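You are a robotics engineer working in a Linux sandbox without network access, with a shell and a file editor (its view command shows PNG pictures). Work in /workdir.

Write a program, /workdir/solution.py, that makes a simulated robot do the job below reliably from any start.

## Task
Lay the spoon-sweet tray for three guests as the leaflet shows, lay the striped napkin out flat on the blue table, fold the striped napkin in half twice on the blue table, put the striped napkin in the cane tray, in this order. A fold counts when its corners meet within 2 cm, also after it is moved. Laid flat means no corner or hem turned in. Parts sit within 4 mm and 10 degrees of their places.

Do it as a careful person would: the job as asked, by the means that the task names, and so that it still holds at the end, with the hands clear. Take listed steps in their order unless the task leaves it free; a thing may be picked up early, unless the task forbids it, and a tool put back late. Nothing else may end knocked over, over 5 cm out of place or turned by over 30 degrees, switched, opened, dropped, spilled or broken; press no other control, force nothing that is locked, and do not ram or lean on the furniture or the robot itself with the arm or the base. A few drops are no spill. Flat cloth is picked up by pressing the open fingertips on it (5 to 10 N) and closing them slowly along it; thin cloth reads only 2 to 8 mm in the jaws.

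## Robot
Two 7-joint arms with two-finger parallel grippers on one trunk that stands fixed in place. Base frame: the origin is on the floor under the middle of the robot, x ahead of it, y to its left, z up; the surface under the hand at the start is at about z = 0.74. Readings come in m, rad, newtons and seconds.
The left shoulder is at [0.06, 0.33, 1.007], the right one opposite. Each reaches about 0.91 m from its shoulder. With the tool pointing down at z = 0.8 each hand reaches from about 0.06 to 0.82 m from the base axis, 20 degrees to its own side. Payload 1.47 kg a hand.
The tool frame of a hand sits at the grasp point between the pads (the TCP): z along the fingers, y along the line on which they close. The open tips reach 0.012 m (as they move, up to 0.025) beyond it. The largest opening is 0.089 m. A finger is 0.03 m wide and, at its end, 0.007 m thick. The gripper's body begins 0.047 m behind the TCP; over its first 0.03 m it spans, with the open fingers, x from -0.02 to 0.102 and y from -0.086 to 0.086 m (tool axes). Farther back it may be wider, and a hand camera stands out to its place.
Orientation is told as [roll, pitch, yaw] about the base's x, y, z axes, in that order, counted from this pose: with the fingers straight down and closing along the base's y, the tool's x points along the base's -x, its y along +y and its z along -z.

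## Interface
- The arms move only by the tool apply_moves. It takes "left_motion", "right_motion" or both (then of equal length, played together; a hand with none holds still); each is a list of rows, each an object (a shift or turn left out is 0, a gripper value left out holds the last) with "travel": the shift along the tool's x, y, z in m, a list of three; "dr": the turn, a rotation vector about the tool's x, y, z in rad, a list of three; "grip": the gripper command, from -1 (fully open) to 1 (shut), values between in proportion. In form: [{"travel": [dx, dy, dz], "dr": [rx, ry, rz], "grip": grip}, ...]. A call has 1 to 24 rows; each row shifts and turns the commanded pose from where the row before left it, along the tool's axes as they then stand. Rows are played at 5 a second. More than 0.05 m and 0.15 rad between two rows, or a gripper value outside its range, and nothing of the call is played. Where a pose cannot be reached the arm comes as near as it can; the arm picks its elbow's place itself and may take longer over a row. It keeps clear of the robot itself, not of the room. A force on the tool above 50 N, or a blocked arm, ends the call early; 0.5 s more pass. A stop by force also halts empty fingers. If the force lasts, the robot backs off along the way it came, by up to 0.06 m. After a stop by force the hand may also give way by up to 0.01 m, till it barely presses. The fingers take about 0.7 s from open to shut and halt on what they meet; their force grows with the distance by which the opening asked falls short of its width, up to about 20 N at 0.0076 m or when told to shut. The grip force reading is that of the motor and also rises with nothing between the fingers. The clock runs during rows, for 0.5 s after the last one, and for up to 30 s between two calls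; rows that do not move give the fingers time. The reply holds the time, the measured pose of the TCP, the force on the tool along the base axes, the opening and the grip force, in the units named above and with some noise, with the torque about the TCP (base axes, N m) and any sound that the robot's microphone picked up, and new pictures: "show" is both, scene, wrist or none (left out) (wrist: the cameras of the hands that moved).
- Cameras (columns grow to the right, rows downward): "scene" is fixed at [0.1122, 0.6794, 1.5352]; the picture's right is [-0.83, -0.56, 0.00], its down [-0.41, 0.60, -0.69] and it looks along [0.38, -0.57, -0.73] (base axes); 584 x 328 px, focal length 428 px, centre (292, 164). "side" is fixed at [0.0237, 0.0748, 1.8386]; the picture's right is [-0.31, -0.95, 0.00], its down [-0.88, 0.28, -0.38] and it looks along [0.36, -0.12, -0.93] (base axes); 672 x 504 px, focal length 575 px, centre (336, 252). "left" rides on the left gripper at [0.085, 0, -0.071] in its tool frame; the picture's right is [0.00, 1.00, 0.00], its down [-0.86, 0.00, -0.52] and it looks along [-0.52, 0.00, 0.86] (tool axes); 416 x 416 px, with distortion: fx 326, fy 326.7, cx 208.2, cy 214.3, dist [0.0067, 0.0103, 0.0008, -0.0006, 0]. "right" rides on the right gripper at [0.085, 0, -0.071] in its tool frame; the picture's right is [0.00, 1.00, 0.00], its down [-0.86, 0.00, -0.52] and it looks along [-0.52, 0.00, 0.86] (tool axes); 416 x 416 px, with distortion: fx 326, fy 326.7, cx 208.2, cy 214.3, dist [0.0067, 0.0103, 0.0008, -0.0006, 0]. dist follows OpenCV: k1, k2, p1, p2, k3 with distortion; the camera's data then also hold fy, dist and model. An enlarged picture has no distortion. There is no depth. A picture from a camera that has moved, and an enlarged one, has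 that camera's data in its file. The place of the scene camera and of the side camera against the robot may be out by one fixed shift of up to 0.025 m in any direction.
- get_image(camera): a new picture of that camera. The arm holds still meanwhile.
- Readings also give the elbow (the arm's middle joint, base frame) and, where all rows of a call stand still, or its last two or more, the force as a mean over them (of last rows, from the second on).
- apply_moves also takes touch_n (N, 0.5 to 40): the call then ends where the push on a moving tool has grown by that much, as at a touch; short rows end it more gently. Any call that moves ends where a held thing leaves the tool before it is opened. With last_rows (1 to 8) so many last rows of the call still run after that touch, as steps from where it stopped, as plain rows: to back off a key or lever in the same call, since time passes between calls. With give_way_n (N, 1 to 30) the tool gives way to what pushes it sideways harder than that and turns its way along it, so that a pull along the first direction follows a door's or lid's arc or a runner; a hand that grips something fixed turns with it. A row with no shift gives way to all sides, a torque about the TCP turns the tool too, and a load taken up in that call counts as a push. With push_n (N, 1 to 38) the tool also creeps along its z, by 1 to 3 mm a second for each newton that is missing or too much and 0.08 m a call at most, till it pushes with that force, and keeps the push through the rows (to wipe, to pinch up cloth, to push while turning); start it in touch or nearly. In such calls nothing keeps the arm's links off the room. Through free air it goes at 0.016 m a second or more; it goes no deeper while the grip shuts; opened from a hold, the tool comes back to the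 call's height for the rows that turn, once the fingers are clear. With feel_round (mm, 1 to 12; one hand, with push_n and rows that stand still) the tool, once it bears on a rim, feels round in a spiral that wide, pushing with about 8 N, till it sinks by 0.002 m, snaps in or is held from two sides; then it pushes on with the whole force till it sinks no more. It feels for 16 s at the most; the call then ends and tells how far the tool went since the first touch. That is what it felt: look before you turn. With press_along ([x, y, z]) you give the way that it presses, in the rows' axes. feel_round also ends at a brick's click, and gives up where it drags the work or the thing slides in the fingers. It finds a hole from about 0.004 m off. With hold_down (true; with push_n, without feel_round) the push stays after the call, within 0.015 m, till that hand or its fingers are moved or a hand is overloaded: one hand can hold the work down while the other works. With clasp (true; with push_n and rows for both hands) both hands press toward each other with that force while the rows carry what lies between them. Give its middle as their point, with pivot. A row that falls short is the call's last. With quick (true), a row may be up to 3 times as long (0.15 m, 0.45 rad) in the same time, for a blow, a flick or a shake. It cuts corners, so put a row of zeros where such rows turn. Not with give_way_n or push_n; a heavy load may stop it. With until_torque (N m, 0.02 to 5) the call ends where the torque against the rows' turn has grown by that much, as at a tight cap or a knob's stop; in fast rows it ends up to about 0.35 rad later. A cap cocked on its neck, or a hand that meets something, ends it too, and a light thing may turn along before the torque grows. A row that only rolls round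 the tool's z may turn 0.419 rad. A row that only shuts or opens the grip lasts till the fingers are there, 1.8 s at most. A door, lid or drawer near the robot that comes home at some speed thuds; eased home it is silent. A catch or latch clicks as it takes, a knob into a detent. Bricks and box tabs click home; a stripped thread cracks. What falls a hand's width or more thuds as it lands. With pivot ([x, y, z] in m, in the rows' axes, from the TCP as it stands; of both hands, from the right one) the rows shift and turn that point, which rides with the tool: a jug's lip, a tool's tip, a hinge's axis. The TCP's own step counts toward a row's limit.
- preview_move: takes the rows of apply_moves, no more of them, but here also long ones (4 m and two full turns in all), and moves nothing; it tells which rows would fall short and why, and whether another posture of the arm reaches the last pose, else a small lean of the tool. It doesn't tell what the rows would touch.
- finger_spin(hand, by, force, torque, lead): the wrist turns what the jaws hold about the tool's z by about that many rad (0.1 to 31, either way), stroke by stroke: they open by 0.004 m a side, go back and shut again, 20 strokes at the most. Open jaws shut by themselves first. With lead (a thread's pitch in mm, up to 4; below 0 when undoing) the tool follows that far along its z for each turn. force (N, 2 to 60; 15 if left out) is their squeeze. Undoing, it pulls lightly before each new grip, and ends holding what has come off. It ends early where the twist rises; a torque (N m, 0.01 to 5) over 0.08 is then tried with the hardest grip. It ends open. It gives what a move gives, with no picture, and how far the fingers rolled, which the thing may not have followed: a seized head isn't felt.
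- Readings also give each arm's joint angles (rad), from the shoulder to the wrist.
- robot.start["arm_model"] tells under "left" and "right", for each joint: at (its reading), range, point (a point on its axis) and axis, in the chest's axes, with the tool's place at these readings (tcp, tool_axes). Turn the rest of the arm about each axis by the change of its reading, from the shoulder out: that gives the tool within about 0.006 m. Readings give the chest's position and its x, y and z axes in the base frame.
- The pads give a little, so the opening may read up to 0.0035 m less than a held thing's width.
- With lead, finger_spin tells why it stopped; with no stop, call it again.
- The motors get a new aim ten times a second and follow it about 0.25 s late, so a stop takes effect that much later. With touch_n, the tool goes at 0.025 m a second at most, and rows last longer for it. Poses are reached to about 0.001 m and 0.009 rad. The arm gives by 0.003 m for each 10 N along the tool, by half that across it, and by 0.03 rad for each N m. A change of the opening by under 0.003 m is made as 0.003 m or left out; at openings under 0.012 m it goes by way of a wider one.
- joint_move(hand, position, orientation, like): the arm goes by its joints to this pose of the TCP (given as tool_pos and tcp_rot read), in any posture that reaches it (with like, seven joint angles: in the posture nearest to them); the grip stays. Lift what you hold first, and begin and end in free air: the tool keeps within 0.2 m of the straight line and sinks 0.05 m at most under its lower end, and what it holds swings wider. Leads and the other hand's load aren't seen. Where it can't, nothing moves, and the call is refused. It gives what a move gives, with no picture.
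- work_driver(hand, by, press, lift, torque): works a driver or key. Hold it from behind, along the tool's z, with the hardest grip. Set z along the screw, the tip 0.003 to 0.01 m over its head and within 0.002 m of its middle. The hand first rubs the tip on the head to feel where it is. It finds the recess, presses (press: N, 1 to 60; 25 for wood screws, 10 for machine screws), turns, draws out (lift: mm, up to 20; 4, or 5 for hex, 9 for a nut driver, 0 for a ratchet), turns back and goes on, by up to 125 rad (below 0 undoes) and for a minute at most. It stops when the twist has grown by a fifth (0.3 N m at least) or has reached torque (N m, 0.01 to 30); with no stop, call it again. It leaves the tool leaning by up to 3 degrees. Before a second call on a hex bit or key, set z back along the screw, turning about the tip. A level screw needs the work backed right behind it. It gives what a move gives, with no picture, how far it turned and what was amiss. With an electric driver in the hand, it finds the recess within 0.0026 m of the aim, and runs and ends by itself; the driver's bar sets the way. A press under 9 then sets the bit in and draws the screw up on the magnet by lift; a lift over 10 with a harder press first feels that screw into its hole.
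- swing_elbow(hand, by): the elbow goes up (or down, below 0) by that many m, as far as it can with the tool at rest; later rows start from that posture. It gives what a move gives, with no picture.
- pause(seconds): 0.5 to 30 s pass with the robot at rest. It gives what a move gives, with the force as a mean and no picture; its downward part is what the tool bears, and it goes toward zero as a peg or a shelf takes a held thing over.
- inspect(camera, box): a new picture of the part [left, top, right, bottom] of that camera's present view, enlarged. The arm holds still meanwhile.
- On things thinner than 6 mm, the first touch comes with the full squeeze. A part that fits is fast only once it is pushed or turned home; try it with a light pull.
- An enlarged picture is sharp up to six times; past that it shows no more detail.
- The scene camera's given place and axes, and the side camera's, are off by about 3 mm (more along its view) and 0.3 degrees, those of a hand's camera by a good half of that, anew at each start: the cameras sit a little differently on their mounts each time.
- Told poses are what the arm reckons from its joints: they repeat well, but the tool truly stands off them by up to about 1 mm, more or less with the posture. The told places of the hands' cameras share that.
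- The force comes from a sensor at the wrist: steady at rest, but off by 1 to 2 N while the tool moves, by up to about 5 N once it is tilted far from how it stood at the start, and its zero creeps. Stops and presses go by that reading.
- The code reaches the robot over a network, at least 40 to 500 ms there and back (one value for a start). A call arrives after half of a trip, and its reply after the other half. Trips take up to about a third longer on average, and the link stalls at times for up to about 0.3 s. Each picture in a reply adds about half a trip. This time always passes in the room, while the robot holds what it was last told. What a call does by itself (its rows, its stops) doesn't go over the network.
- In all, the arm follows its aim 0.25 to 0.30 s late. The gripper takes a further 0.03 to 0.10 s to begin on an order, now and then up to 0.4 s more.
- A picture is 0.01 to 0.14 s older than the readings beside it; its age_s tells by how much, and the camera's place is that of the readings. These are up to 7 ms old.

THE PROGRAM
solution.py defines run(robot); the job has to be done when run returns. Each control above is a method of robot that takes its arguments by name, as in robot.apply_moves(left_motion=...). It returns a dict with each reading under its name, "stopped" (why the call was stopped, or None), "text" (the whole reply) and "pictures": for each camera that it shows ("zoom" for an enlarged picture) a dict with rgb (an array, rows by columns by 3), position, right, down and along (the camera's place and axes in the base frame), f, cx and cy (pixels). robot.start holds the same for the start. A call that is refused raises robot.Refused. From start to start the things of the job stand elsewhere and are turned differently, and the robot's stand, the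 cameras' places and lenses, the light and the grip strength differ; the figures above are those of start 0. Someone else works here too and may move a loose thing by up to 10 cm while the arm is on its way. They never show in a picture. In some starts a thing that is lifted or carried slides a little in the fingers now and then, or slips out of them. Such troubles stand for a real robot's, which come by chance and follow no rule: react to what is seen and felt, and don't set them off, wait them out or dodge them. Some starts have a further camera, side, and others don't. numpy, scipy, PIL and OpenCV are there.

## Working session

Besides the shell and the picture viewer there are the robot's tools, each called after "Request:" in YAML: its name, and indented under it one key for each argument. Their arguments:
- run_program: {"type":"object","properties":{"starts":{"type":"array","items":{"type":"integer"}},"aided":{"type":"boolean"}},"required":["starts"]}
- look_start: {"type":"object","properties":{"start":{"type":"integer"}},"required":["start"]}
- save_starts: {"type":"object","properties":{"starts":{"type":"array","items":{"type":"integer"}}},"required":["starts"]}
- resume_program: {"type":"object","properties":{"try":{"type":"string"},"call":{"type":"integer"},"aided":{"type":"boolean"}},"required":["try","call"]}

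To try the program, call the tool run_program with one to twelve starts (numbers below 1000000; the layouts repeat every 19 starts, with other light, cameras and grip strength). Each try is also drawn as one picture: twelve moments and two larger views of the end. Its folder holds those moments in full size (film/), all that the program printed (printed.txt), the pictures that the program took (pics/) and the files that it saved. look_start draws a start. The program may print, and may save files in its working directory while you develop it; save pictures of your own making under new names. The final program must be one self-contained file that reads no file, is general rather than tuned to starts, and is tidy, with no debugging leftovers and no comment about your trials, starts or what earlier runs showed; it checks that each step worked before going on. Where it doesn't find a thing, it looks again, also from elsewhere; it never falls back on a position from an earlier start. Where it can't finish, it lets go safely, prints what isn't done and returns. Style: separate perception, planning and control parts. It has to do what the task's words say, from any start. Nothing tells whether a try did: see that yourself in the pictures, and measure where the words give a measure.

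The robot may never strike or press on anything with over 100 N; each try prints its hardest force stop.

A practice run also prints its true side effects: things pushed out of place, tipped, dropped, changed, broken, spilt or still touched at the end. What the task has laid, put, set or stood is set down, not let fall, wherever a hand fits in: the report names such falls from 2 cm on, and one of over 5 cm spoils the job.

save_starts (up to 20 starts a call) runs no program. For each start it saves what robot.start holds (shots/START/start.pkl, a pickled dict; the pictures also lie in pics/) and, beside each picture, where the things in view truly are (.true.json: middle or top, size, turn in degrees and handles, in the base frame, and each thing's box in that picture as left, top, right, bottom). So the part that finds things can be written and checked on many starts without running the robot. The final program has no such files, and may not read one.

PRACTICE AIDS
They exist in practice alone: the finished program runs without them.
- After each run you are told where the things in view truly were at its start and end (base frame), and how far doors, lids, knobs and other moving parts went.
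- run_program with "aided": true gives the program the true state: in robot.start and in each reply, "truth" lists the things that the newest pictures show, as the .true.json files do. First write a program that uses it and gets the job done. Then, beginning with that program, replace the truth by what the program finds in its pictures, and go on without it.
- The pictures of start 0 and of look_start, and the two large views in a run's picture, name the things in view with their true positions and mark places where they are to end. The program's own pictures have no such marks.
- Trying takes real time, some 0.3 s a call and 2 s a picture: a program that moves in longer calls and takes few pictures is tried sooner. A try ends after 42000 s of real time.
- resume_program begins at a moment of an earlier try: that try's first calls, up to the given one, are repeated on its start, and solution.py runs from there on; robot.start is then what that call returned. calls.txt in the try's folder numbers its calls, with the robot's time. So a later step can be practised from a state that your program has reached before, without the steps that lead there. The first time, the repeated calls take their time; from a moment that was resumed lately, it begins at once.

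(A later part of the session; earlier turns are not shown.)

```bash
cd /workdir && cat dev/p1_geometry.py dev/p2_perception.py
```

```text
"""Lays the spoon-sweet tray, then spreads, folds and stows the striped napkin."""
import copy
import itertools
from dataclasses import dataclass, field

import cv2
import numpy as np
from scipy import ndimage, optimize
from scipy.spatial.transform import Rotation

# ======================================================================================
# Geometry
# ======================================================================================

TABLE_Z = 0.74
HANDS = ("left", "right")
SHOULDER = {"left": np.array([0.06, 0.33, 1.007]), "right": np.array([0.06, -0.33, 1.007])}
TOOL_DOWN = np.diag([-1.0, 1.0, -1.0])
CAMERA_AT = np.array([0.085, 0.0, -0.071])
CAMERA_PITCH = 0.543
MAX_OPENING = 0.0887
UP = np.array([0.0, 0.0, 1.0])


class Trouble(Exception):
    """A step that cannot be completed."""


def wrap(angle, period=2 * np.pi):
    return (angle + period / 2) % period - period / 2


def unit(v):
    v = np.asarray(v, float)
    return v / max(np.linalg.norm(v), 1e-12)


def heading(angle):
    return np.array([np.cos(angle), np.sin(angle)])


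def bearing(v):
    return float(np.arctan2(v[1], v[0]))


def turn2(angle):
    c, s = np.cos(angle), np.sin(angle)
    return np.array([[c, -s], [s, c]])


def dist(a, b):
    return float(np.linalg.norm(np.asarray(a, float) - np.asarray(b, float)))


def lifted(xy, height):
    """Table points raised to a height over the table top."""
    xy = np.asarray(xy, float)[..., :2]
    z = np.broadcast_to(TABLE_Z + np.asarray(height, float), xy.shape[:-1])
    return np.concatenate([xy, z[..., None]], -1)


def rotation(vector):
    return cv2.Rodrigues(np.asarray(vector, float))[0]


class Pose:
    """A tool pose: place, turn about the vertical, and the way the fingers lean from straight down."""

    def __init__(self, p, yaw=0.0, lean=(0.0, 0.0)):
        self.p, self.yaw, self.lean = np.array(p, float), float(yaw), np.array(lean, float)
        self.R = rotation([self.lean[1], -self.lean[0], 0.0]) @ rotation([0.0, 0.0, self.yaw]) @ TOOL_DOWN

    @staticmethod
    def from_axes(p, R, near_yaw):
        z = R[:, 2]
        lean = unit(z[:2]) * np.arctan2(np.hypot(z[0], z[1]), -z[2])
        upright = rotation([lean[1], -lean[0], 0.0]).T @ R @ TOOL_DOWN
        return Pose(p, near_yaw + wrap(bearing(upright[:, 0]) - near_yaw), lean)

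    @property
    def xy(self):
        return self.p[:2]

    @property
    def height(self):
        return self.p[2] - TABLE_Z

    def at(self, p):
        return Pose(p, self.yaw, self.lean)

    def moved(self, xy=(0.0, 0.0), up=0.0):
        return self.at(self.p + [xy[0], xy[1], up])

    def at_height(self, height):
        return self.at(lifted(self.p, height))

    def mix(self, other, t):
        return Pose(self.p + (other.p - self.p) * t, self.yaw + (other.yaw - self.yaw) * t,
                    self.lean + (other.lean - self.lean) * t)


def arm_posture(hand, pose):
    """With the elbow up: distance from shoulder to wrist, wrist bend, and the tool's turn on the wrist."""
    z = pose.R[:, 2]
    flange = pose.p - 0.247 * z - SHOULDER[hand]
    out = unit([flange[0], flange[1], 0.0])
    link = unit(out - (out @ z) * z)
    for _ in range(4):
        wrist = flange - 0.076 * link
        span = np.linalg.norm(wrist)
        ahead = wrist / span
        upward = unit(UP - ahead[2] * ahead)
        dip = np.arccos(np.clip((0.3512 ** 2 + span ** 2 - 0.2977 ** 2) / (2 * 0.3512 * span), -1, 1)) + 0.2225
        forearm = np.cos(dip) * ahead - np.sin(dip) * upward
        link = unit(forearm - (forearm @ z) * z)
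    bend = np.arccos(np.clip(forearm @ z, -1, 1)) * np.sign(link @ out)
    turn = np.arctan2(link @ -pose.R[:, 1], link @ -pose.R[:, 0]) % (2 * np.pi)
    return span, bend, turn


def reach_margin(hand, pose):
    """Positive where the arm takes the pose with room to spare; roughly in metres."""
    span, bend, turn = arm_posture(hand, pose)
    return min(0.638 - span, span - 0.165, 0.1 * (bend - 0.2), 0.1 * (np.pi - 0.35 - abs(turn - np.pi)))


def wound(hand, pose):
    """The same pose, with its yaw counted on the branch that the wrist's last joint can follow."""
    ahead = bearing(pose.p - 0.2 * pose.R[:, 2] - SHOULDER[hand])
    near = ahead + arm_posture(hand, pose)[2]
    return Pose(pose.p, near + wrap(pose.yaw - near), pose.lean)


def viewing_pose(target, distance, yaw, slant, row=0.0):
    """The tool pose whose camera sees a point from that distance, `slant` off the vertical toward `yaw`,
    `row` rad above the picture's middle."""
    pose = Pose([0, 0, 0], yaw, heading(yaw) * (slant + row - CAMERA_PITCH))
    sight = np.append(heading(yaw) * np.sin(slant), -np.cos(slant))
    return pose.at(np.asarray(target, float) - distance * sight - pose.R @ CAMERA_AT)



def tip_length(opening):
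    """How far the fingertips reach beyond the TCP."""
    return float(np.interp(opening, [0.0, 0.02, 0.04, 0.05, 0.062, 0.075, MAX_OPENING],
                           [0.0248, 0.025, 0.024, 0.0228, 0.0208, 0.0175, 0.012]))


# ======================================================================================
# Perception
# ======================================================================================

BRIGHTNESS = np.array([1.0, 1.0, 1.0]) / 3
WARMTH = np.array([1.0, 0.0, -1.0])


class View:
    """A hand camera's picture in log colours, with the table's colour as zero."""

    def __init__(self, picture, hand, tool, opening, mount):
        self.picture, self.hand, self.tool = picture, hand, tool
        self.remount(mount)
        rgb = np.log(picture["rgb"].astype(np.float32) + 8)
        self.clear = np.ones(rgb.shape[:2], np.uint8)
        for side in (-1, 1):
            self.hide(tool.p + finger_corners(opening, side) @ tool.R.T)
        blue = (rgb[..., 2] - rgb[..., 0] > 0.15) & (rgb[..., 1] - rgb[..., 0] > 0.1) & (self.clear > 0)
        table = np.median(rgb[blue], 0) if blue.sum() > 300 else np.median(rgb[..., 1]) + np.array([-0.4, 0, 0.07])
        self.colour = (rgb - table).astype(np.float32)

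    def remount(self, mount):
        """Corrects the told camera place by a shift and a turn in the camera's own axes."""
        told = np.array([self.picture[axis] for axis in ("right", "down", "along")]).T
        self.eye = np.array(self.picture["position"]) + told @ mount[:3]
        self.axes = told @ rotation(mount[3:])

    def project(self, points):
        """Pixel columns and rows of points; far outside the picture for points behind the camera."""
        p = self.picture
        local = (np.asarray(points, float) - self.eye) @ self.axes
        depth = np.maximum(local[..., 2], 1e-3)
        x, y = local[..., 0] / depth, local[..., 1] / depth
        k1, k2, p1, p2, _ = p.get("dist", np.zeros(5))
        r2 = np.minimum(x * x + y * y, 1.5)
        gain = 1 + k1 * r2 + k2 * r2 * r2
        x, y = x * gain + 2 * p1 * x * y + p2 * (r2 + 2 * x * x), y * gain + p1 * (r2 + 2 * y * y) + 2 * p2 * x * y
        uv = np.stack([p["cx"] + p["f"] * x, p["cy"] + p.get("fy", p["f"]) * y], -1) - 0.5
        return np.where(local[..., 2:] > 1e-3, np.clip(uv, -5000, 5000), -5000)

    def hide(self, corners):
        """Marks the part of the picture that a body with these corners covers."""
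        corners = corners[(corners - self.eye) @ self.axes[:, 2] > 0.01]
        if len(corners) > 2:
            cv2.fillConvexPoly(self.clear, cv2.convexHull(self.project(corners).round().astype(np.int32)), 0)

    def without(self, things):
        """The same view with all that these things cover hidden."""
        view = copy.copy(self)
        view.clear = self.clear.copy()
        for thing in things:
            view.hide(thing.corners(0.002))
        return view

    def sees(self, points):
        """The share of these points that is in sight."""
        return self.sample(np.reshape(points, (1, -1, 3)))[1].mean()

    def sample(self, points):
        """Colours at a two-dimensional array of points, and where they are in sight."""
        uv = self.project(points).astype(np.float32)
        colour = cv2.remap(self.colour, uv, None, cv2.INTER_LINEAR, borderMode=cv2.BORDER_REPLICATE)
        return colour, cv2.remap(self.clear, uv, None, cv2.INTER_NEAREST) > 0


def finger_corners(opening, side):
    tip = tip_length(opening)
    return np.array([[x, side * (opening / 2 + y), tip - z] for x in (-0.017, 0.017)
                     for y, z in ((-0.001, -0.002), (0.009, -0.002), (-0.001, 0.045), (0.03, 0.045))])


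@dataclass
class Edge:
    """A level edge of a thing, in the thing's frame. `contrast` weighs the colours so that they rise outward.
    An edge that tops a `wall` is sharp only where that wall faces away from the camera."""
    points: np.ndarray
    normals: np.ndarray
    contrast: np.ndarray
    height: float
    wall: bool = False


def rings(circles, contrast, height, count=32):
    normals = heading(np.arange(count) * 2 * np.pi / count).T
    return Edge(np.vstack([np.array([x, y]) + r * normals for x, y, r in circles]),
                np.tile(normals, (len(circles), 1)), np.array(contrast), height)


def frames(centres, half, contrast, height, spacing, wall=False):
    points, normals = [], []
    for centre, axis, side in itertools.product(centres, (0, 1), (-1, 1)):
        normal = side * np.eye(2)[axis]
        count = max(2, round(2 * half[1 - axis] / spacing))
        for along in np.linspace(-1, 1, count + 2)[1:-1] * half[1 - axis]:
            points.append(np.array(centre) + normal * half[axis] + np.eye(2)[1 - axis] * along)
            normals.append(normal)
    return Edge(np.array(points), np.array(normals), np.array(contrast), height, wall)


@dataclass
class Kind:
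    """What one kind of thing looks like, and the room it takes: a box with rounded corners."""
    name: str
    half: tuple
    radius: float
    height: float
    warmth: tuple = (0.0, 0.0)
    least_match: float = 0.5
    period: float = 0.0
    edges: list = field(default_factory=list)


@dataclass(eq=False)
class Thing:
    kind: Kind
    xy: np.ndarray
    yaw: float = 0.0
    lift: float = 0.0
    score: float = 0.0

    def outward(self, points):
        """Points of the thing's frame in the base frame."""
        return self.xy + np.asarray(points) @ turn2(self.yaw).T

    def inward(self, points):
        return (np.asarray(points)[..., :2] - self.xy) @ turn2(self.yaw)

    def gap(self, points):
        """Level distance of points from the thing; below zero inside it."""
        over = np.abs(self.inward(points)) - self.kind.half
        return np.linalg.norm(np.maximum(over, 0), axis=-1) + np.minimum(over.max(-1), 0) - self.kind.radius

    def corners(self, margin=0.0):
        around = heading(np.arange(0.5, 12) * np.pi / 6).T
        outline = self.outward(np.sign(around) * self.kind.half + around * (self.kind.radius + margin))
        return np.vstack([lifted(outline, self.lift + h) for h in (0.0, self.kind.height + margin)])


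CORK_TOP, POCKET_FLOOR, RACK_TOP = 0.016, 0.008, 0.042
POCKETS = {"jar": [(0.1, 0.0359)],
           "glass": [(x, 0.0359) for x in (0.025, -0.04, -0.105)],
           "dish": [(x, -0.0341) for x in (0.025, -0.04, -0.105)]}
POCKET_RADIUS = {"jar": 0.0258, "glass": 0.0211, "dish": 0.0191}
SLOTS = [(-0.024, 0.0), (0.0, 0.0), (0.024, 0.0)]
RACK_AT = np.array([0.0991, -0.0357])
LIGHTER, COOLER = np.array([0.5, 0.5, 0.0]), np.array([-0.7, 0.0, 0.7])

TRAY = Kind("serving tray", (0.145, 0.075), 0.0, 0.022, (0.5, 3.0), 0.3, 2 * np.pi,
            [rings([(*xy, POCKET_RADIUS[name]) for name in POCKETS for xy in POCKETS[name]], LIGHTER, CORK_TOP, count=20),
             frames([(0, 0)], (0.1446, 0.0747), (-0.4, 0.0, 1.0), 0.0208, 0.008, wall=True),
             frames([RACK_AT], (0.0357, 0.0107), (0.0, -1.0, 0.15), RACK_TOP - 0.0004, 0.004),
             frames(RACK_AT + SLOTS, (0.0051, 0.0025), LIGHTER, RACK_TOP, 0.003)])
JAR = Kind("jar", (0, 0), 0.0245, 0.068, (0.7, 3.0), 0.3, 0.0, [rings([(0, 0, 0.0225)], (-0.9, 0.0, 0.1), 0.0675)])
GLASS = Kind("glass", (0, 0), 0.024, 0.075, (-0.25, 0.4), 0.2, 0.0,
             [rings([(0, 0, 0.0218)], -LIGHTER, 0.075), rings([(0, 0, 0.0239)], LIGHTER, 0.075)])
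DISH = Kind("dish", (0, 0), 0.029, 0.032, (0.22, 0.95), 0.4, 0.0, [rings([(0, 0, 0.0263)], (-0.9, -0.3, 0.5), 0.0313)])
BLOCK = Kind("fork block", (0.042, 0.022), 0.0, 0.034, (0.6, 3.0), 0.35, np.pi,
             [frames([(0, 0)], (0.042, 0.022), COOLER, 0.0074, 0.003)])
BASKET = Kind("cane tray", (0.095, 0.095), 0.0, 0.022, (0.35, 3.0), 0.5, np.pi / 2,
              [frames([(0, 0)], (0.095, 0.095), COOLER, 0.022, 0.008, wall=True)])
LEAFLET = Kind("leaflet", (0.1, 0.21), 0.0, 0.0, (0.25, 3.0), 0.25, 2 * np.pi,
               [Edge(np.array([(-0.1, y) for y in np.linspace(-0.205, 0.205, 60)]), np.tile((-1.0, 0.0), (60, 1)),
                     np.array([-0.2, -0.4, -0.4]), 0.002)])
RACK = Kind("rack", (0.036, 0.0105), 0.0, RACK_TOP, period=np.pi,
            edges=[frames([(0, 0)], (0.0357, 0.0107), (0.0, -1.0, 0.15), RACK_TOP - 0.0004, 0.004),
                   frames(SLOTS, (0.0051, 0.0025), LIGHTER, RACK_TOP, 0.003)])
POCKET = {name: Kind("pocket", (0, 0), radius, CORK_TOP, edges=[rings([(0, 0, radius)], LIGHTER, CORK_TOP)])
          for name, radius in POCKET_RADIUS.items()}
FORK = Kind("fork", (0.0, 0.004), 0.0055, 0.104)
FORK_FOOT_IN_BLOCK, FORK_FOOT_IN_RACK = 0.008, 0.016
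PART_COUNTS = ((JAR, 1), (DISH, 3), (GLASS, 3))


class Grid:
    """Square cells over a part of the table; rows run along x."""

    def __init__(self, low, high, cell):
        self.low, self.cell = np.array(low, float), cell
        self.shape = tuple(np.ceil((np.array(high) - low) / cell).astype(int))
        self.xy = self.low + np.moveaxis(np.indices(self.shape), 0, -1) * cell

    @staticmethod
    def around(xy, reach, cell):
        return Grid(np.array(xy) - reach, np.array(xy) + reach, cell)

    def read(self, layer, points):
        index = np.clip(np.round((np.asarray(points)[..., :2] - self.low) / self.cell).astype(int), 0, np.array(self.shape) - 1)
        return layer[index[..., 0], index[..., 1]]


def edge_field(views, grid, edge):
    """The direction of an edge's colour step at each cell, as the mean over the views that see the cell."""
    total, count = np.zeros(grid.shape + (2,), np.float32), np.zeros(grid.shape, np.float32)
    for view in views:
        colour, seen = view.sample(lifted(grid.xy, edge.height))
        shade = (colour @ edge.contrast).astype(np.float32)
        step = np.stack([cv2.Sobel(shade, -1, 0, 1), cv2.Sobel(shade, -1, 1, 0)], -1) / 4
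        seen = cv2.erode(seen.astype(np.uint8), None)
        total += step * (seen / np.sqrt((step ** 2).sum(-1) + 0.12 ** 2))[..., None]
        count += seen
    return total / np.maximum(count, 1)[..., None]


def colour_field(views, grid, height, test):
    """At each cell, the share of the views seeing it in which its colour passes a test."""
    total, count = np.zeros(grid.shape, np.float32), np.zeros(grid.shape, np.float32)
    for view in views:
        colour, seen = view.sample(lifted(grid.xy, height))
        total += seen * test(colour)
        count += seen
    return total / np.maximum(count, 1)


def gather(layer, offsets, weights, cell):
    """At each cell, the weighted mean of a layer at these offsets from it."""
    cells = np.round(offsets / cell).astype(int)
    middle = np.abs(cells).max()
    kernel = np.zeros((2 * middle + 1,) * 2, np.float32)
    np.add.at(kernel, tuple(cells.T + middle), weights / len(cells))
    return cv2.filter2D(layer, -1, kernel, borderType=cv2.BORDER_CONSTANT)


def find(views, kind, grid, table, count=1, yaws=None, taken=()):
    """The places on the table, best first, where a kind's edges and colour match and no `taken` thing stands."""
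    edges = kind.edges[:2]
    if yaws is None:
        yaws = np.arange(0, max(kind.period, 1e-6), 1.5 * grid.cell / (np.hypot(*kind.half) + kind.radius))
    fields = [edge_field(views, grid, edge) for edge in edges]
    top = colour_field(views, grid, kind.height, lambda c: (c @ WARMTH > kind.warmth[0]) & (c @ WARMTH < kind.warmth[1]))
    spots = np.mgrid[-1:1:7j, -1:1:7j].reshape(2, -1).T * (0.7 * np.array(kind.half) + 0.55 * kind.radius)
    best, best_yaw = np.zeros(grid.shape), np.zeros(grid.shape)
    for yaw in yaws:
        turn = turn2(yaw)
        score = sum(gather(steps[..., axis], edge.points @ turn.T, edge.normals @ turn[axis], grid.cell)
                    for edge, steps in zip(edges, fields) for axis in (0, 1)) / len(edges)
        score *= gather(top, spots @ turn.T, 1.0, grid.cell)
        best_yaw[score > best] = yaw
        best = np.maximum(best, score)
    best[table.gap(grid.xy) > 0.005] = 0
    found = []
    while len(found) < count:
        for thing in (*taken, *found[-1:]):
            best[thing.gap(grid.xy) < 0.7 * (min(kind.half) + kind.radius)] = 0
        cell = np.unravel_index(best.argmax(), grid.shape)
        if best[cell] < kind.least_match:
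            break
        found.append(fit(views, Thing(kind, grid.xy[cell], best_yaw[cell])))
        found[-1].match = best[cell]
    return found


def sight_edges(view, thing, reach):
    """Looks for the thing's edges within reach of where they should be.
    Gives the model's points, normals and heights, the rays on which they were found, and how many are in sight."""
    offsets = np.linspace(-reach, reach, 33)
    pixel = dist(view.eye, lifted(thing.xy, thing.lift + thing.kind.height)) / view.picture["f"]
    blur = max(0.6 * pixel / (offsets[1] - offsets[0]), 0.7)
    columns, in_sight = [], 0
    for edge in thing.kind.edges:
        points, normals = thing.outward(edge.points), edge.normals @ turn2(thing.yaw).T
        line = lifted(points[:, None] + offsets[:, None] * normals[:, None], thing.lift + edge.height)
        colour, seen = view.sample(line)
        seen = seen.all(1) & ~(edge.wall & (((view.eye[:2] - points) * normals).sum(1) > 0))
        step = ndimage.gaussian_filter1d(colour @ edge.contrast, blur, axis=1, order=1, mode="nearest")
        peak, rows = step.argmax(1), np.arange(len(points))
        good = seen & (peak > 0) & (peak < len(offsets) - 1) & (step[rows, peak] * blur > 0.015)
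        rays = (line[rows, peak] - view.eye) @ view.axes
        columns.append([a[good] for a in (edge.points, edge.normals, np.full(len(points), edge.height), rays)])
        in_sight += seen.sum()
    return [np.concatenate(parts) for parts in zip(*columns)], in_sight


def misfit(view, sighting, thing):
    """How far the sighted edges lie outside the thing's, in pixels."""
    points, normals, heights, rays = sighting
    rays = rays @ view.axes.T
    rays = rays * ((TABLE_Z + thing.lift + heights - view.eye[2]) / rays[:, 2])[:, None]
    off = ((thing.inward(view.eye + rays) - points) * normals).sum(1)
    return off * view.picture["f"] / np.linalg.norm(rays, axis=1)


FREE, UNTURNED = (20, 20, 2), (300, 300, 1000)
MOUNT_TRUST = (400, 400, 400, 200, 200, 200)


def fit(views, guess, reaches=(0.006, 0.003, 0.002), trust=FREE, mount=None):
    """Moves a thing onto its edges in the views; its score is the share of the edge points in sight that agree.
    `trust` weighs the guess's x, y and yaw. With `mount`, the camera's correction is fitted too, in place."""
    def placed(x):
        return Thing(guess.kind, guess.xy + x[:2], guess.yaw + x[2] * (guess.kind.period > 0), guess.lift)

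    def residuals(x):
        if mount is not None:
            mount[:] = x[3:]
            for view in views:
                view.remount(mount)
        return np.concatenate([misfit(view, s, placed(x)) for view, (s, _) in zip(views, sightings)] + [x * prior])

    x = np.concatenate([np.zeros(3), [] if mount is None else mount])
    prior = np.array(trust + MOUNT_TRUST)[:len(x)]
    for reach in reaches:
        sightings = [sight_edges(view, placed(x), reach) for view in views]
        x = optimize.least_squares(residuals, x, loss="cauchy", f_scale=max(0.6, 200 * reach), x_scale=1 / prior).x
    thing = placed(x)
    agreeing = (np.abs(residuals(x)[:-len(x)]) < 1.5).sum()
    thing.score = agreeing / max(sum(n for _, n in sightings), min(40, 0.4 * sum(len(e.points) for e in guess.kind.edges)))
    return thing


def is_table(colour):
    return (np.abs(colour @ WARMTH) < 0.22) & (np.abs(colour @ [-0.5, 1.0, -0.5]) < 0.12)


def find_table(views, grid):
    """The table top, as the box around the largest patch of its colour."""
    blue = ndimage.binary_opening(colour_field(views, grid, 0.0, is_table) > 0.7, iterations=3)
    labels, _ = ndimage.label(blue)
    patch = grid.xy[labels == np.argmax(np.bincount(labels[blue]))]
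    centre, size, angle = cv2.minAreaRect(patch.astype(np.float32))
    return Thing(Kind("table", np.array(size) / 2, 0.0, 0.0), np.array(centre), np.radians(angle))


class Scene:
    """What is known about the things on the table."""
    AREA = (0.12, -0.74), (1.0, 0.82)

    def __init__(self):
        self.table = self.tray = self.block = self.basket = self.leaflet = None
        self.loose, self.seated = [], []
        self.forks_in_block, self.forks_in_rack = list(SLOTS), []

    def seat(self, kind, place):
        return Thing(kind, self.tray.outward(place), self.tray.yaw, POCKET_FLOOR)

    def rack(self):
        return Thing(RACK, self.tray.outward(RACK_AT), self.tray.yaw)

    def block_fork(self, slot):
        return Thing(FORK, self.block.outward(slot), self.block.yaw, FORK_FOOT_IN_BLOCK)

    def rack_fork(self, slot):
        return Thing(FORK, self.tray.outward(RACK_AT + slot), self.tray.yaw, FORK_FOOT_IN_RACK)

    def standing(self):
        """The things that stand on the table itself."""
        return [thing for thing in (self.tray, self.basket, self.leaflet, self.block, *self.loose) if thing]

    def upright(self):
        """The parts that can hide something of the tray or the fork block."""
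        return (self.loose + [self.seat(*seat) for seat in self.seated]
                + [self.block_fork(slot) for slot in self.forks_in_block if self.block]
                + [self.rack_fork(slot) for slot in self.forks_in_rack])

    def solids(self):
        """All that a hand has to keep clear of."""
        solids = self.upright() + [thing for thing in (self.tray, self.block, self.basket) if thing]
        if self.tray:
            solids.append(self.rack())
        if self.leaflet:
            solids += [Thing(Kind("leaflet", (0.1 - 0.015 * step, 0.215), 0.0, 0.046 * (step + 1)),
                             self.leaflet.outward((0.015 * step, 0)), self.leaflet.yaw) for step in range(6)]
        return solids

    def survey(self, views):
        """Finds all things anew in views from high up. Tells whether nothing is missing."""
        def best(kind, cell, count=1, yaws=None):
            return find(views, kind, Grid(*self.AREA, cell), self.table, count, yaws, self.standing())

        self.table = find_table(views, Grid(*self.AREA, 0.004))
        known, self.loose = (self.tray, self.basket, self.leaflet, self.block), []
        self.tray = self.block = self.basket = self.leaflet = None
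        near = None if known[0] is None else known[0].yaw + np.arange(-1, 1, 0.03)
        self.tray = (best(TRAY, 0.003, yaws=near) or known[:1])[0]
        self.basket = (best(BASKET, 0.003) or known[1:2])[0]
        self.leaflet = (best(LEAFLET, 0.004, yaws=np.arange(-0.8, 0.8, 0.025)) or known[2:3])[0]
        near = None if known[3] is None else known[3].yaw + np.arange(-1.5, 1.5, 0.06)
        self.block = (best(BLOCK, 0.002, yaws=near) or known[3:])[0]
        for kind, count in PART_COUNTS:
            self.loose += best(kind, 0.0015, count - sum(seat[0] is kind for seat in self.seated))
        return all((self.tray, self.basket, self.block)) and len(self.loose) + len(self.seated) == 7

    def refresh(self, view, thing, held=()):
        """Brings a thing up to date from a close view, also if it was moved. Tells whether it was found."""
        views = [view.without([other for other in (*self.upright(), *held) if other is not thing])]
        found = fit(views, thing, (0.009, 0.004, 0.002))
        if found.score < 0.7:
            yaws = thing.yaw + np.arange(-0.8, 0.8, 0.03) if thing.kind.period else None
            grid = Grid.around(thing.xy, 0.15 + np.hypot(*thing.kind.half), 0.003 if thing.kind.half[0] > 0.05 else 0.0015)
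            others = [other for other in self.standing() if other is not thing]
            found = max([found, *find(views, thing.kind, grid, self.table, 1, yaws, others)], key=lambda t: t.score)
        note('   refresh', thing.kind.name, found.xy, found.xy - thing.xy, found.yaw - thing.yaw, found.score)
        if found.score >= 0.5:
            thing.xy, thing.yaw = found.xy, found.yaw
        return found.score >= 0.5

    def align_tray(self, view, landmark, held):
        """Shifts the tray by what a view shows of one of its pockets or its rack. Tells whether that was seen."""
        found = fit([view.without([*self.upright(), held])], landmark, (0.006, 0.003, 0.0015), UNTURNED)
        note('   align', (found.xy - landmark.xy) * 1000, found.score)
        if found.score >= 0.65:
            self.tray.xy = self.tray.xy + found.xy - landmark.xy
        return found.score >= 0.65
```

```bash
cd /workdir && cat dev/p2b_napkin.py dev/p3_planning.py dev/p3b_napkin.py
```

```text
NAPKIN_SIDE = 0.27
STRIPE_FROM_HEM = {True: 0.0445, False: 0.032}
REDNESS = np.array([1.0, -1.0, 0.0])


class ClothMap:
    """A top view of the napkin's surroundings: how surely each cell is cloth, red cloth or bare table."""

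    def __init__(self, views, grid, height=0.001):
        self.grid = grid
        self.cloth = colour_field(views, grid, height, lambda c: c @ WARMTH > 0.3)
        self.red = colour_field(views, grid, height, lambda c: np.clip((c @ REDNESS - 0.5) / 0.4, 0, 1))
        self.bare = colour_field(views, grid, height, lambda c: c @ WARMTH <= 0.3)


@dataclass
class Corner:
    """A corner of the napkin, with the directions of its hem along the stripes and of its hem across them."""
    xy: np.ndarray
    along: np.ndarray
    across: np.ndarray
    red_hem: bool = False
    score: float = 0.0

    @property
    def inward(self):
        return unit(self.along + self.across)


def patch(along, across):
    return np.array(list(itertools.product(np.atleast_1d(along), np.atleast_1d(across))))


def find_corners(chart):
    """The napkin's corners that lie open on the table, best first."""
    grid = chart.grid
    disc = heading(np.arange(24) * np.pi / 12).T
    around = gather(chart.cloth, 0.012 * disc, 1.0, grid.cell)
    near = gather(chart.cloth, 0.002 * disc, 1.0, grid.cell)
    spots = grid.xy[(np.abs(around - 0.25) < 0.1) & (np.abs(near - 0.3) < 0.27)]
    angles = np.arange(0, 2 * np.pi, 0.06)
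    short, found = np.linspace(0.003, 0.024, 6), []
    for red_hem, hand in itertools.product((True, False), (1, -1)):
        stripe = STRIPE_FROM_HEM[red_hem]
        long = np.linspace(0.003, stripe + 0.005, 10)
        tests = [(chart.bare, patch(short - 0.004, (-0.003, -0.007))), (chart.bare, patch((-0.003, -0.007), long - 0.004)),
                 (chart.cloth, patch(short, 0.002)), (chart.cloth, patch(0.002, long)),
                 (chart.cloth - chart.red, patch(short[:4], np.linspace(0.008, stripe - 0.01, 4))),
                 (chart.red, patch(short[:4], (stripe - 0.003, stripe + 0.003))),
                 (0.3 + 0.7 * chart.red if red_hem else 1 - chart.red, patch(short, 0.0015))]
        axes = np.stack([heading(angles).T, hand * heading(angles + np.pi / 2).T], 1)
        score = np.prod([grid.read(layer, spots[:, None, None] + points @ axes).mean(-1) for layer, points in tests], 0)
        found += [Corner(spot, *axes[row.argmax()], red_hem, row.max()) for spot, row in zip(spots, score)]
    corners = []
    for corner in sorted(found, key=lambda corner: -corner.score):
        if corner.score > 0.05 and all(dist(corner.xy, other.xy) > 0.015 for other in corners):
            corners.append(corner)
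    return corners


FLAT_NAPKIN = Kind("napkin", (NAPKIN_SIDE / 2, NAPKIN_SIDE / 2), 0.0, 0.002, period=np.pi / 2)


def cloth_outline(chart, near):
    """The outline of the patch of cloth that covers most of the ground near a point; None if there is none."""
    labels, _ = ndimage.label(ndimage.binary_opening(chart.cloth > 0.5, iterations=2))
    close = labels[(labels > 0) & (np.linalg.norm(chart.grid.xy - near, axis=-1) < 0.15)]
    if len(close) < 2000:
        return None
    mask = (labels == np.bincount(close).argmax()).astype(np.uint8)
    cells = max(cv2.findContours(mask, cv2.RETR_EXTERNAL, cv2.CHAIN_APPROX_NONE)[0], key=len)[:, 0, ::-1]
    return chart.grid.low + cells * chart.grid.cell


def quadrangle(outline):
    """The four outermost points of an outline, counterclockwise."""
    _, _, angle = cv2.minAreaRect(outline.astype(np.float32))
    return np.array([outline[(outline @ heading(np.radians(angle) + (k + 0.5) * np.pi / 2)).argmax()] for k in range(4)])


# ======================================================================================
# Planning
# ======================================================================================

PARKED = {"left": Pose([0.25, 0.62, 1.10], 4.1), "right": Pose([0.25, -0.62, 1.10], 2.2)}
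SURVEY_SPOTS = {"left": [(0.38, 0.32), (0.38, 0.08), (0.62, 0.08), (0.62, 0.32), (0.62, 0.55), (0.38, 0.55)],
                "right": [(0.38, -0.45), (0.62, -0.45), (0.62, -0.18), (0.38, -0.18)]}
TILTS = (0.0, -0.2, 0.2, -0.4, 0.4, -0.55)
TILT_COST = 5.0


@dataclass
class Grip:
    """How a kind is held: its width, the room left on each side before and after, and how high the fingertips are."""
    width: float
    room_before: float
    room_after: float
    tips_at: float

    def opening(self, room):
        return self.width + 2 * room

    def holds(self, opening):
        return abs(opening - self.width + 0.0015) < 0.004


GRIPS = {"jar": Grip(0.049, 0.008, 0.004, 0.032), "glass": Grip(0.0475, 0.008, 0.004, 0.047),
         "dish": Grip(0.058, 0.007, 0.003, 0.018), "fork": Grip(0.0105, 0.01, 0.007, 0.072)}


def hand_points(opening):
    """Points on the outside of fingers, gripper, camera and wrist, in the tool's frame."""
    tip = tip_length(opening)
    points = [(x, side * min(opening / 2 + out, 0.086), tip - back) for side in (-1, 1) for x in (-0.015, 0, 0.015)
              for out, back in ((0, 0), (0.007, 0), (0.013, 0.01), (0.013, 0.025), (0.014, 0.04),
                                (0.022, 0.052), (0.034, 0.064), (0.048, 0.078))]
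    points += [(x, y, -0.047) for x in (-0.022, 0, 0.022) for y in np.linspace(-0.05, 0.05, 5)]
    points += [(x, y, z) for x, z in ((-0.046, -0.07), (0.068, -0.06), (0.09, -0.052), (0.103, -0.075))
               for y in (-0.018, 0, 0.018)]
    points += [(*(0.055 * heading(angle)), z) for angle in np.arange(8) * np.pi / 4 for z in (-0.11, -0.17, -0.24)]
    return np.array(points)


def clearance(poses, body, solids):
    """For each pose, the least distance from points that ride with the tool to the solids."""
    points = np.array([pose.p + body @ pose.R.T for pose in poses])
    least = np.full(len(poses), 1.0)
    for solid in solids:
        if solid.gap(np.array([pose.xy for pose in poses])).min() > 0.2:
            continue
        gap, over = solid.gap(points), points[..., 2] - TABLE_Z - solid.lift - solid.kind.height
        apart = np.hypot(np.maximum(gap, 0), np.maximum(over, 0)) + np.minimum(np.maximum(gap, over), 0)
        least = np.minimum(least, apart.min(1))
    return least


def apart_from(solids, thing):
    """The solids without the thing itself, what it stands on, and the forks in its row."""
    return [solid for solid in solids if solid.gap(thing.xy) > (0.05 if solid.kind is thing.kind is FORK else 0)]


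def grasp_pose(thing, yaw, tilt):
    grip = GRIPS[thing.kind.name]
    rise = (tip_length(grip.width) if abs(tilt) < 0.3 or grip.tips_at < 0.02 else 0.018) * np.cos(tilt)
    rise += 0.015 * abs(np.sin(tilt)) * (grip.tips_at < 0.02)
    return Pose(lifted(thing.xy, thing.lift + grip.tips_at + rise), yaw, heading(yaw) * tilt)


def best_grasp(hand, thing, tilt, room, solids):
    """The cheapest way to have the open jaws around a thing, and its cost."""
    yaws = thing.yaw + np.arange(0, 2 * np.pi, np.pi if thing.kind is FORK else np.pi / 36)
    poses = [grasp_pose(thing, yaw, tilt) for yaw in yaws]
    reach = np.array([min(reach_margin(hand, pose), reach_margin(hand, pose.moved(up=0.11))) for pose in poses])
    clear = clearance(poses, hand_points(GRIPS[thing.kind.name].opening(room)), apart_from(solids, thing))
    twist = np.array([abs(arm_posture(hand, pose)[2] - np.pi) for pose in poses])
    in_row = [solid.xy - thing.xy for solid in solids if solid.kind is thing.kind is FORK and dist(solid.xy, thing.xy) < 0.06]
    hidden = np.array([any(offset @ heading(yaw) < -0.01 for offset in in_row) for yaw in yaws])
    cost = (2e4 * np.maximum(0.015 - clear, 0) ** 2 + 50 * (clear < 0.001) + 40 * np.maximum(0.03 - reach, 0)
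            + 1000 * (reach < 0) + 0.1 * twist + TILT_COST * abs(tilt) + 2 * hidden)
    return poses[cost.argmin()], cost.min()


@dataclass
class Transfer:
    hand: str
    tilt: float
    pick: Pose
    place: Pose
    cost: float


def plan_transfer(part, goal, solids, hands=HANDS):
    """Chooses the hand, its tilt, and how it stands at a part and at the part's goal."""
    grip, plans = GRIPS[part.kind.name], []
    for tilt in TILTS:
        if plans and min(plan.cost for plan in plans) < 2 * TILT_COST * abs(tilt):
            continue
        for hand in hands:
            pick, pick_cost = best_grasp(hand, part, tilt, grip.room_before, solids)
            place, place_cost = best_grasp(hand, goal, tilt, grip.room_after, apart_from(solids, part))
            plans.append(Transfer(hand, tilt, pick, place, pick_cost + place_cost + 0.3 * (hand == "right")))
    return min(plans, key=lambda plan: plan.cost)


def plan_route(hand, start, goal, body, solids, margin=0.02):
    """Poses that lead up, across and down, no higher than the things in between ask for."""
    goal = wound(hand, goal)
    count = int(max(dist(start.xy, goal.xy) / 0.02, abs(goal.yaw - start.yaw) / 0.2)) + 2
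    line = [start.mix(goal, t) for t in np.linspace(0, 1, count)]
    nearest = min(0.26, *(dist(pose.xy, SHOULDER[hand][:2]) for pose in (start, goal)))
    for i, pose in enumerate(line):
        out = pose.xy - SHOULDER[hand][:2]
        line[i] = pose.moved(unit(out) * max(nearest - np.linalg.norm(out), 0))
    height = min(start.height, goal.height)
    while height < 0.36 and clearance([pose.at_height(height) for pose in line], body, solids).min() < margin:
        height += 0.01
    first, last = max(start.height, height), max(goal.height, height)
    across = [line[i].at_height(first + (last - first) * i / (count - 1)) for i in (*range(0, count - 1, 6), count - 1)]
    return across + [goal]


def survey_pose(hand, spot, slant):
    return viewing_pose(lifted(spot, 0), 0.47, bearing(spot - SHOULDER[hand][:2]) + np.pi, slant, 0.08)


def calibration_poses(hand, tray, solids):
    """Upright poses over the tray, at two heights and turned both ways."""
    out = tray.xy - SHOULDER[hand][:2]
    for radius, low in itertools.product(np.arange(min(np.linalg.norm(out), 0.68), 0.3, -0.01), (0.11, 0.15, 0.19)):
        spot = SHOULDER[hand][:2] + unit(out) * radius
        poses = [Pose(lifted(spot, low + rise), bearing(out) + turn * np.pi)
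                 for turn, rise in ((0.5, 0.13), (0.5, 0.0), (1.0, 0.0), (1.5, 0.0), (1.5, 0.13))]
        if (min(reach_margin(hand, pose) for pose in poses) > 0.01
                and clearance(poses, hand_points(MAX_OPENING), solids).min() > 0.015):
            break
    return poses



SIDE = {"left": 1, "right": -1}


def plan_site(table, solids):
    """Where the napkin lies flat with most room round it and in reach of both hands, and the room it has there."""
    ground, grid = Grid((0.05, -0.75), (0.95, 0.55), 0.002), Grid((0.3, -0.5), (0.7, 0.3), 0.004)
    free = 0.02 - table.gap(ground.xy)
    for solid in solids:
        free = np.minimum(free, solid.gap(ground.xy) - 0.25 * np.clip(solid.lift + solid.kind.height - 0.04, 0, 0.12))
    steps, best = np.linspace(-0.5, 0.5, 14) * NAPKIN_SIDE, None
    for yaw in np.arange(-0.4, 0.7, 0.05):
        site = Thing(FLAT_NAPKIN, np.zeros(2), yaw)
        room = ground.read(free, grid.xy[:, :, None] + site.outward(patch(steps, steps))).min(-1)
        reach = np.ones(grid.shape)
        for hand, end in itertools.product(HANDS, (-1, 1)):
            out = np.linalg.norm(grid.xy + site.outward((end * 0.13, SIDE[hand] * 0.13)) - SHOULDER[hand][:2], axis=-1)
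            reach = np.minimum(reach, np.minimum(0.71 - out, out - 0.24))
        merit = np.minimum(room, 0.045) + 0.05 * room + 0.25 * np.minimum(reach, 0.06) - (reach < 0) - 0.01 * abs(yaw)
        cell = np.unravel_index(merit.argmax(), grid.shape)
        if best is None or merit[cell] > best[0]:
            best = merit[cell], Thing(FLAT_NAPKIN, grid.xy[cell], yaw), room[cell]
    return best[1:]


def close_view_pose(hand, spot, distance, slant=0.1, turn=np.pi):
    return viewing_pose(lifted(spot, 0), distance, bearing(spot - SHOULDER[hand][:2]) + turn, slant, 0.1)


def plan_shift(basket, site, table, solids):
    """The shortest way to slide the cane tray well clear of the napkin's site."""
    shifts = [length * heading(angle) for length in np.arange(0.02, 0.3, 0.01) for angle in np.arange(-2.4, -0.4, 0.15)]

    def room(shift):
        edge = np.vstack([Thing(BASKET, basket.xy + part * shift, basket.yaw).corners() for part in (0.5, 1.0)])
        return min(site.gap(edge[len(edge) // 2:]).min() - 0.05, 0.03 - table.gap(edge).max(),
                   0.66 - dist(basket.xy + shift, SHOULDER["right"][:2]),
                   *(solid.gap(edge).min() - 0.01 for solid in solids), 0.0)

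    return max(shifts, key=room)


def rim_grasp(basket, shift):
    """The pose with the jaws astride a wall of the cane tray that is best in reach before and after a shift."""
    poses = [Pose(lifted(basket.xy + 0.092 * heading(basket.yaw + wall * np.pi / 2), 0.034),
                  basket.yaw + wall * np.pi / 2 + turn) for wall in (0, 1, 2, 3) for turn in (-np.pi / 2, np.pi / 2)]
    return max(poses, key=lambda pose: min(reach_margin("right", pose), reach_margin("right", pose.moved(shift)), 0.05)
               - 0.2 * pose.xy[1])
```

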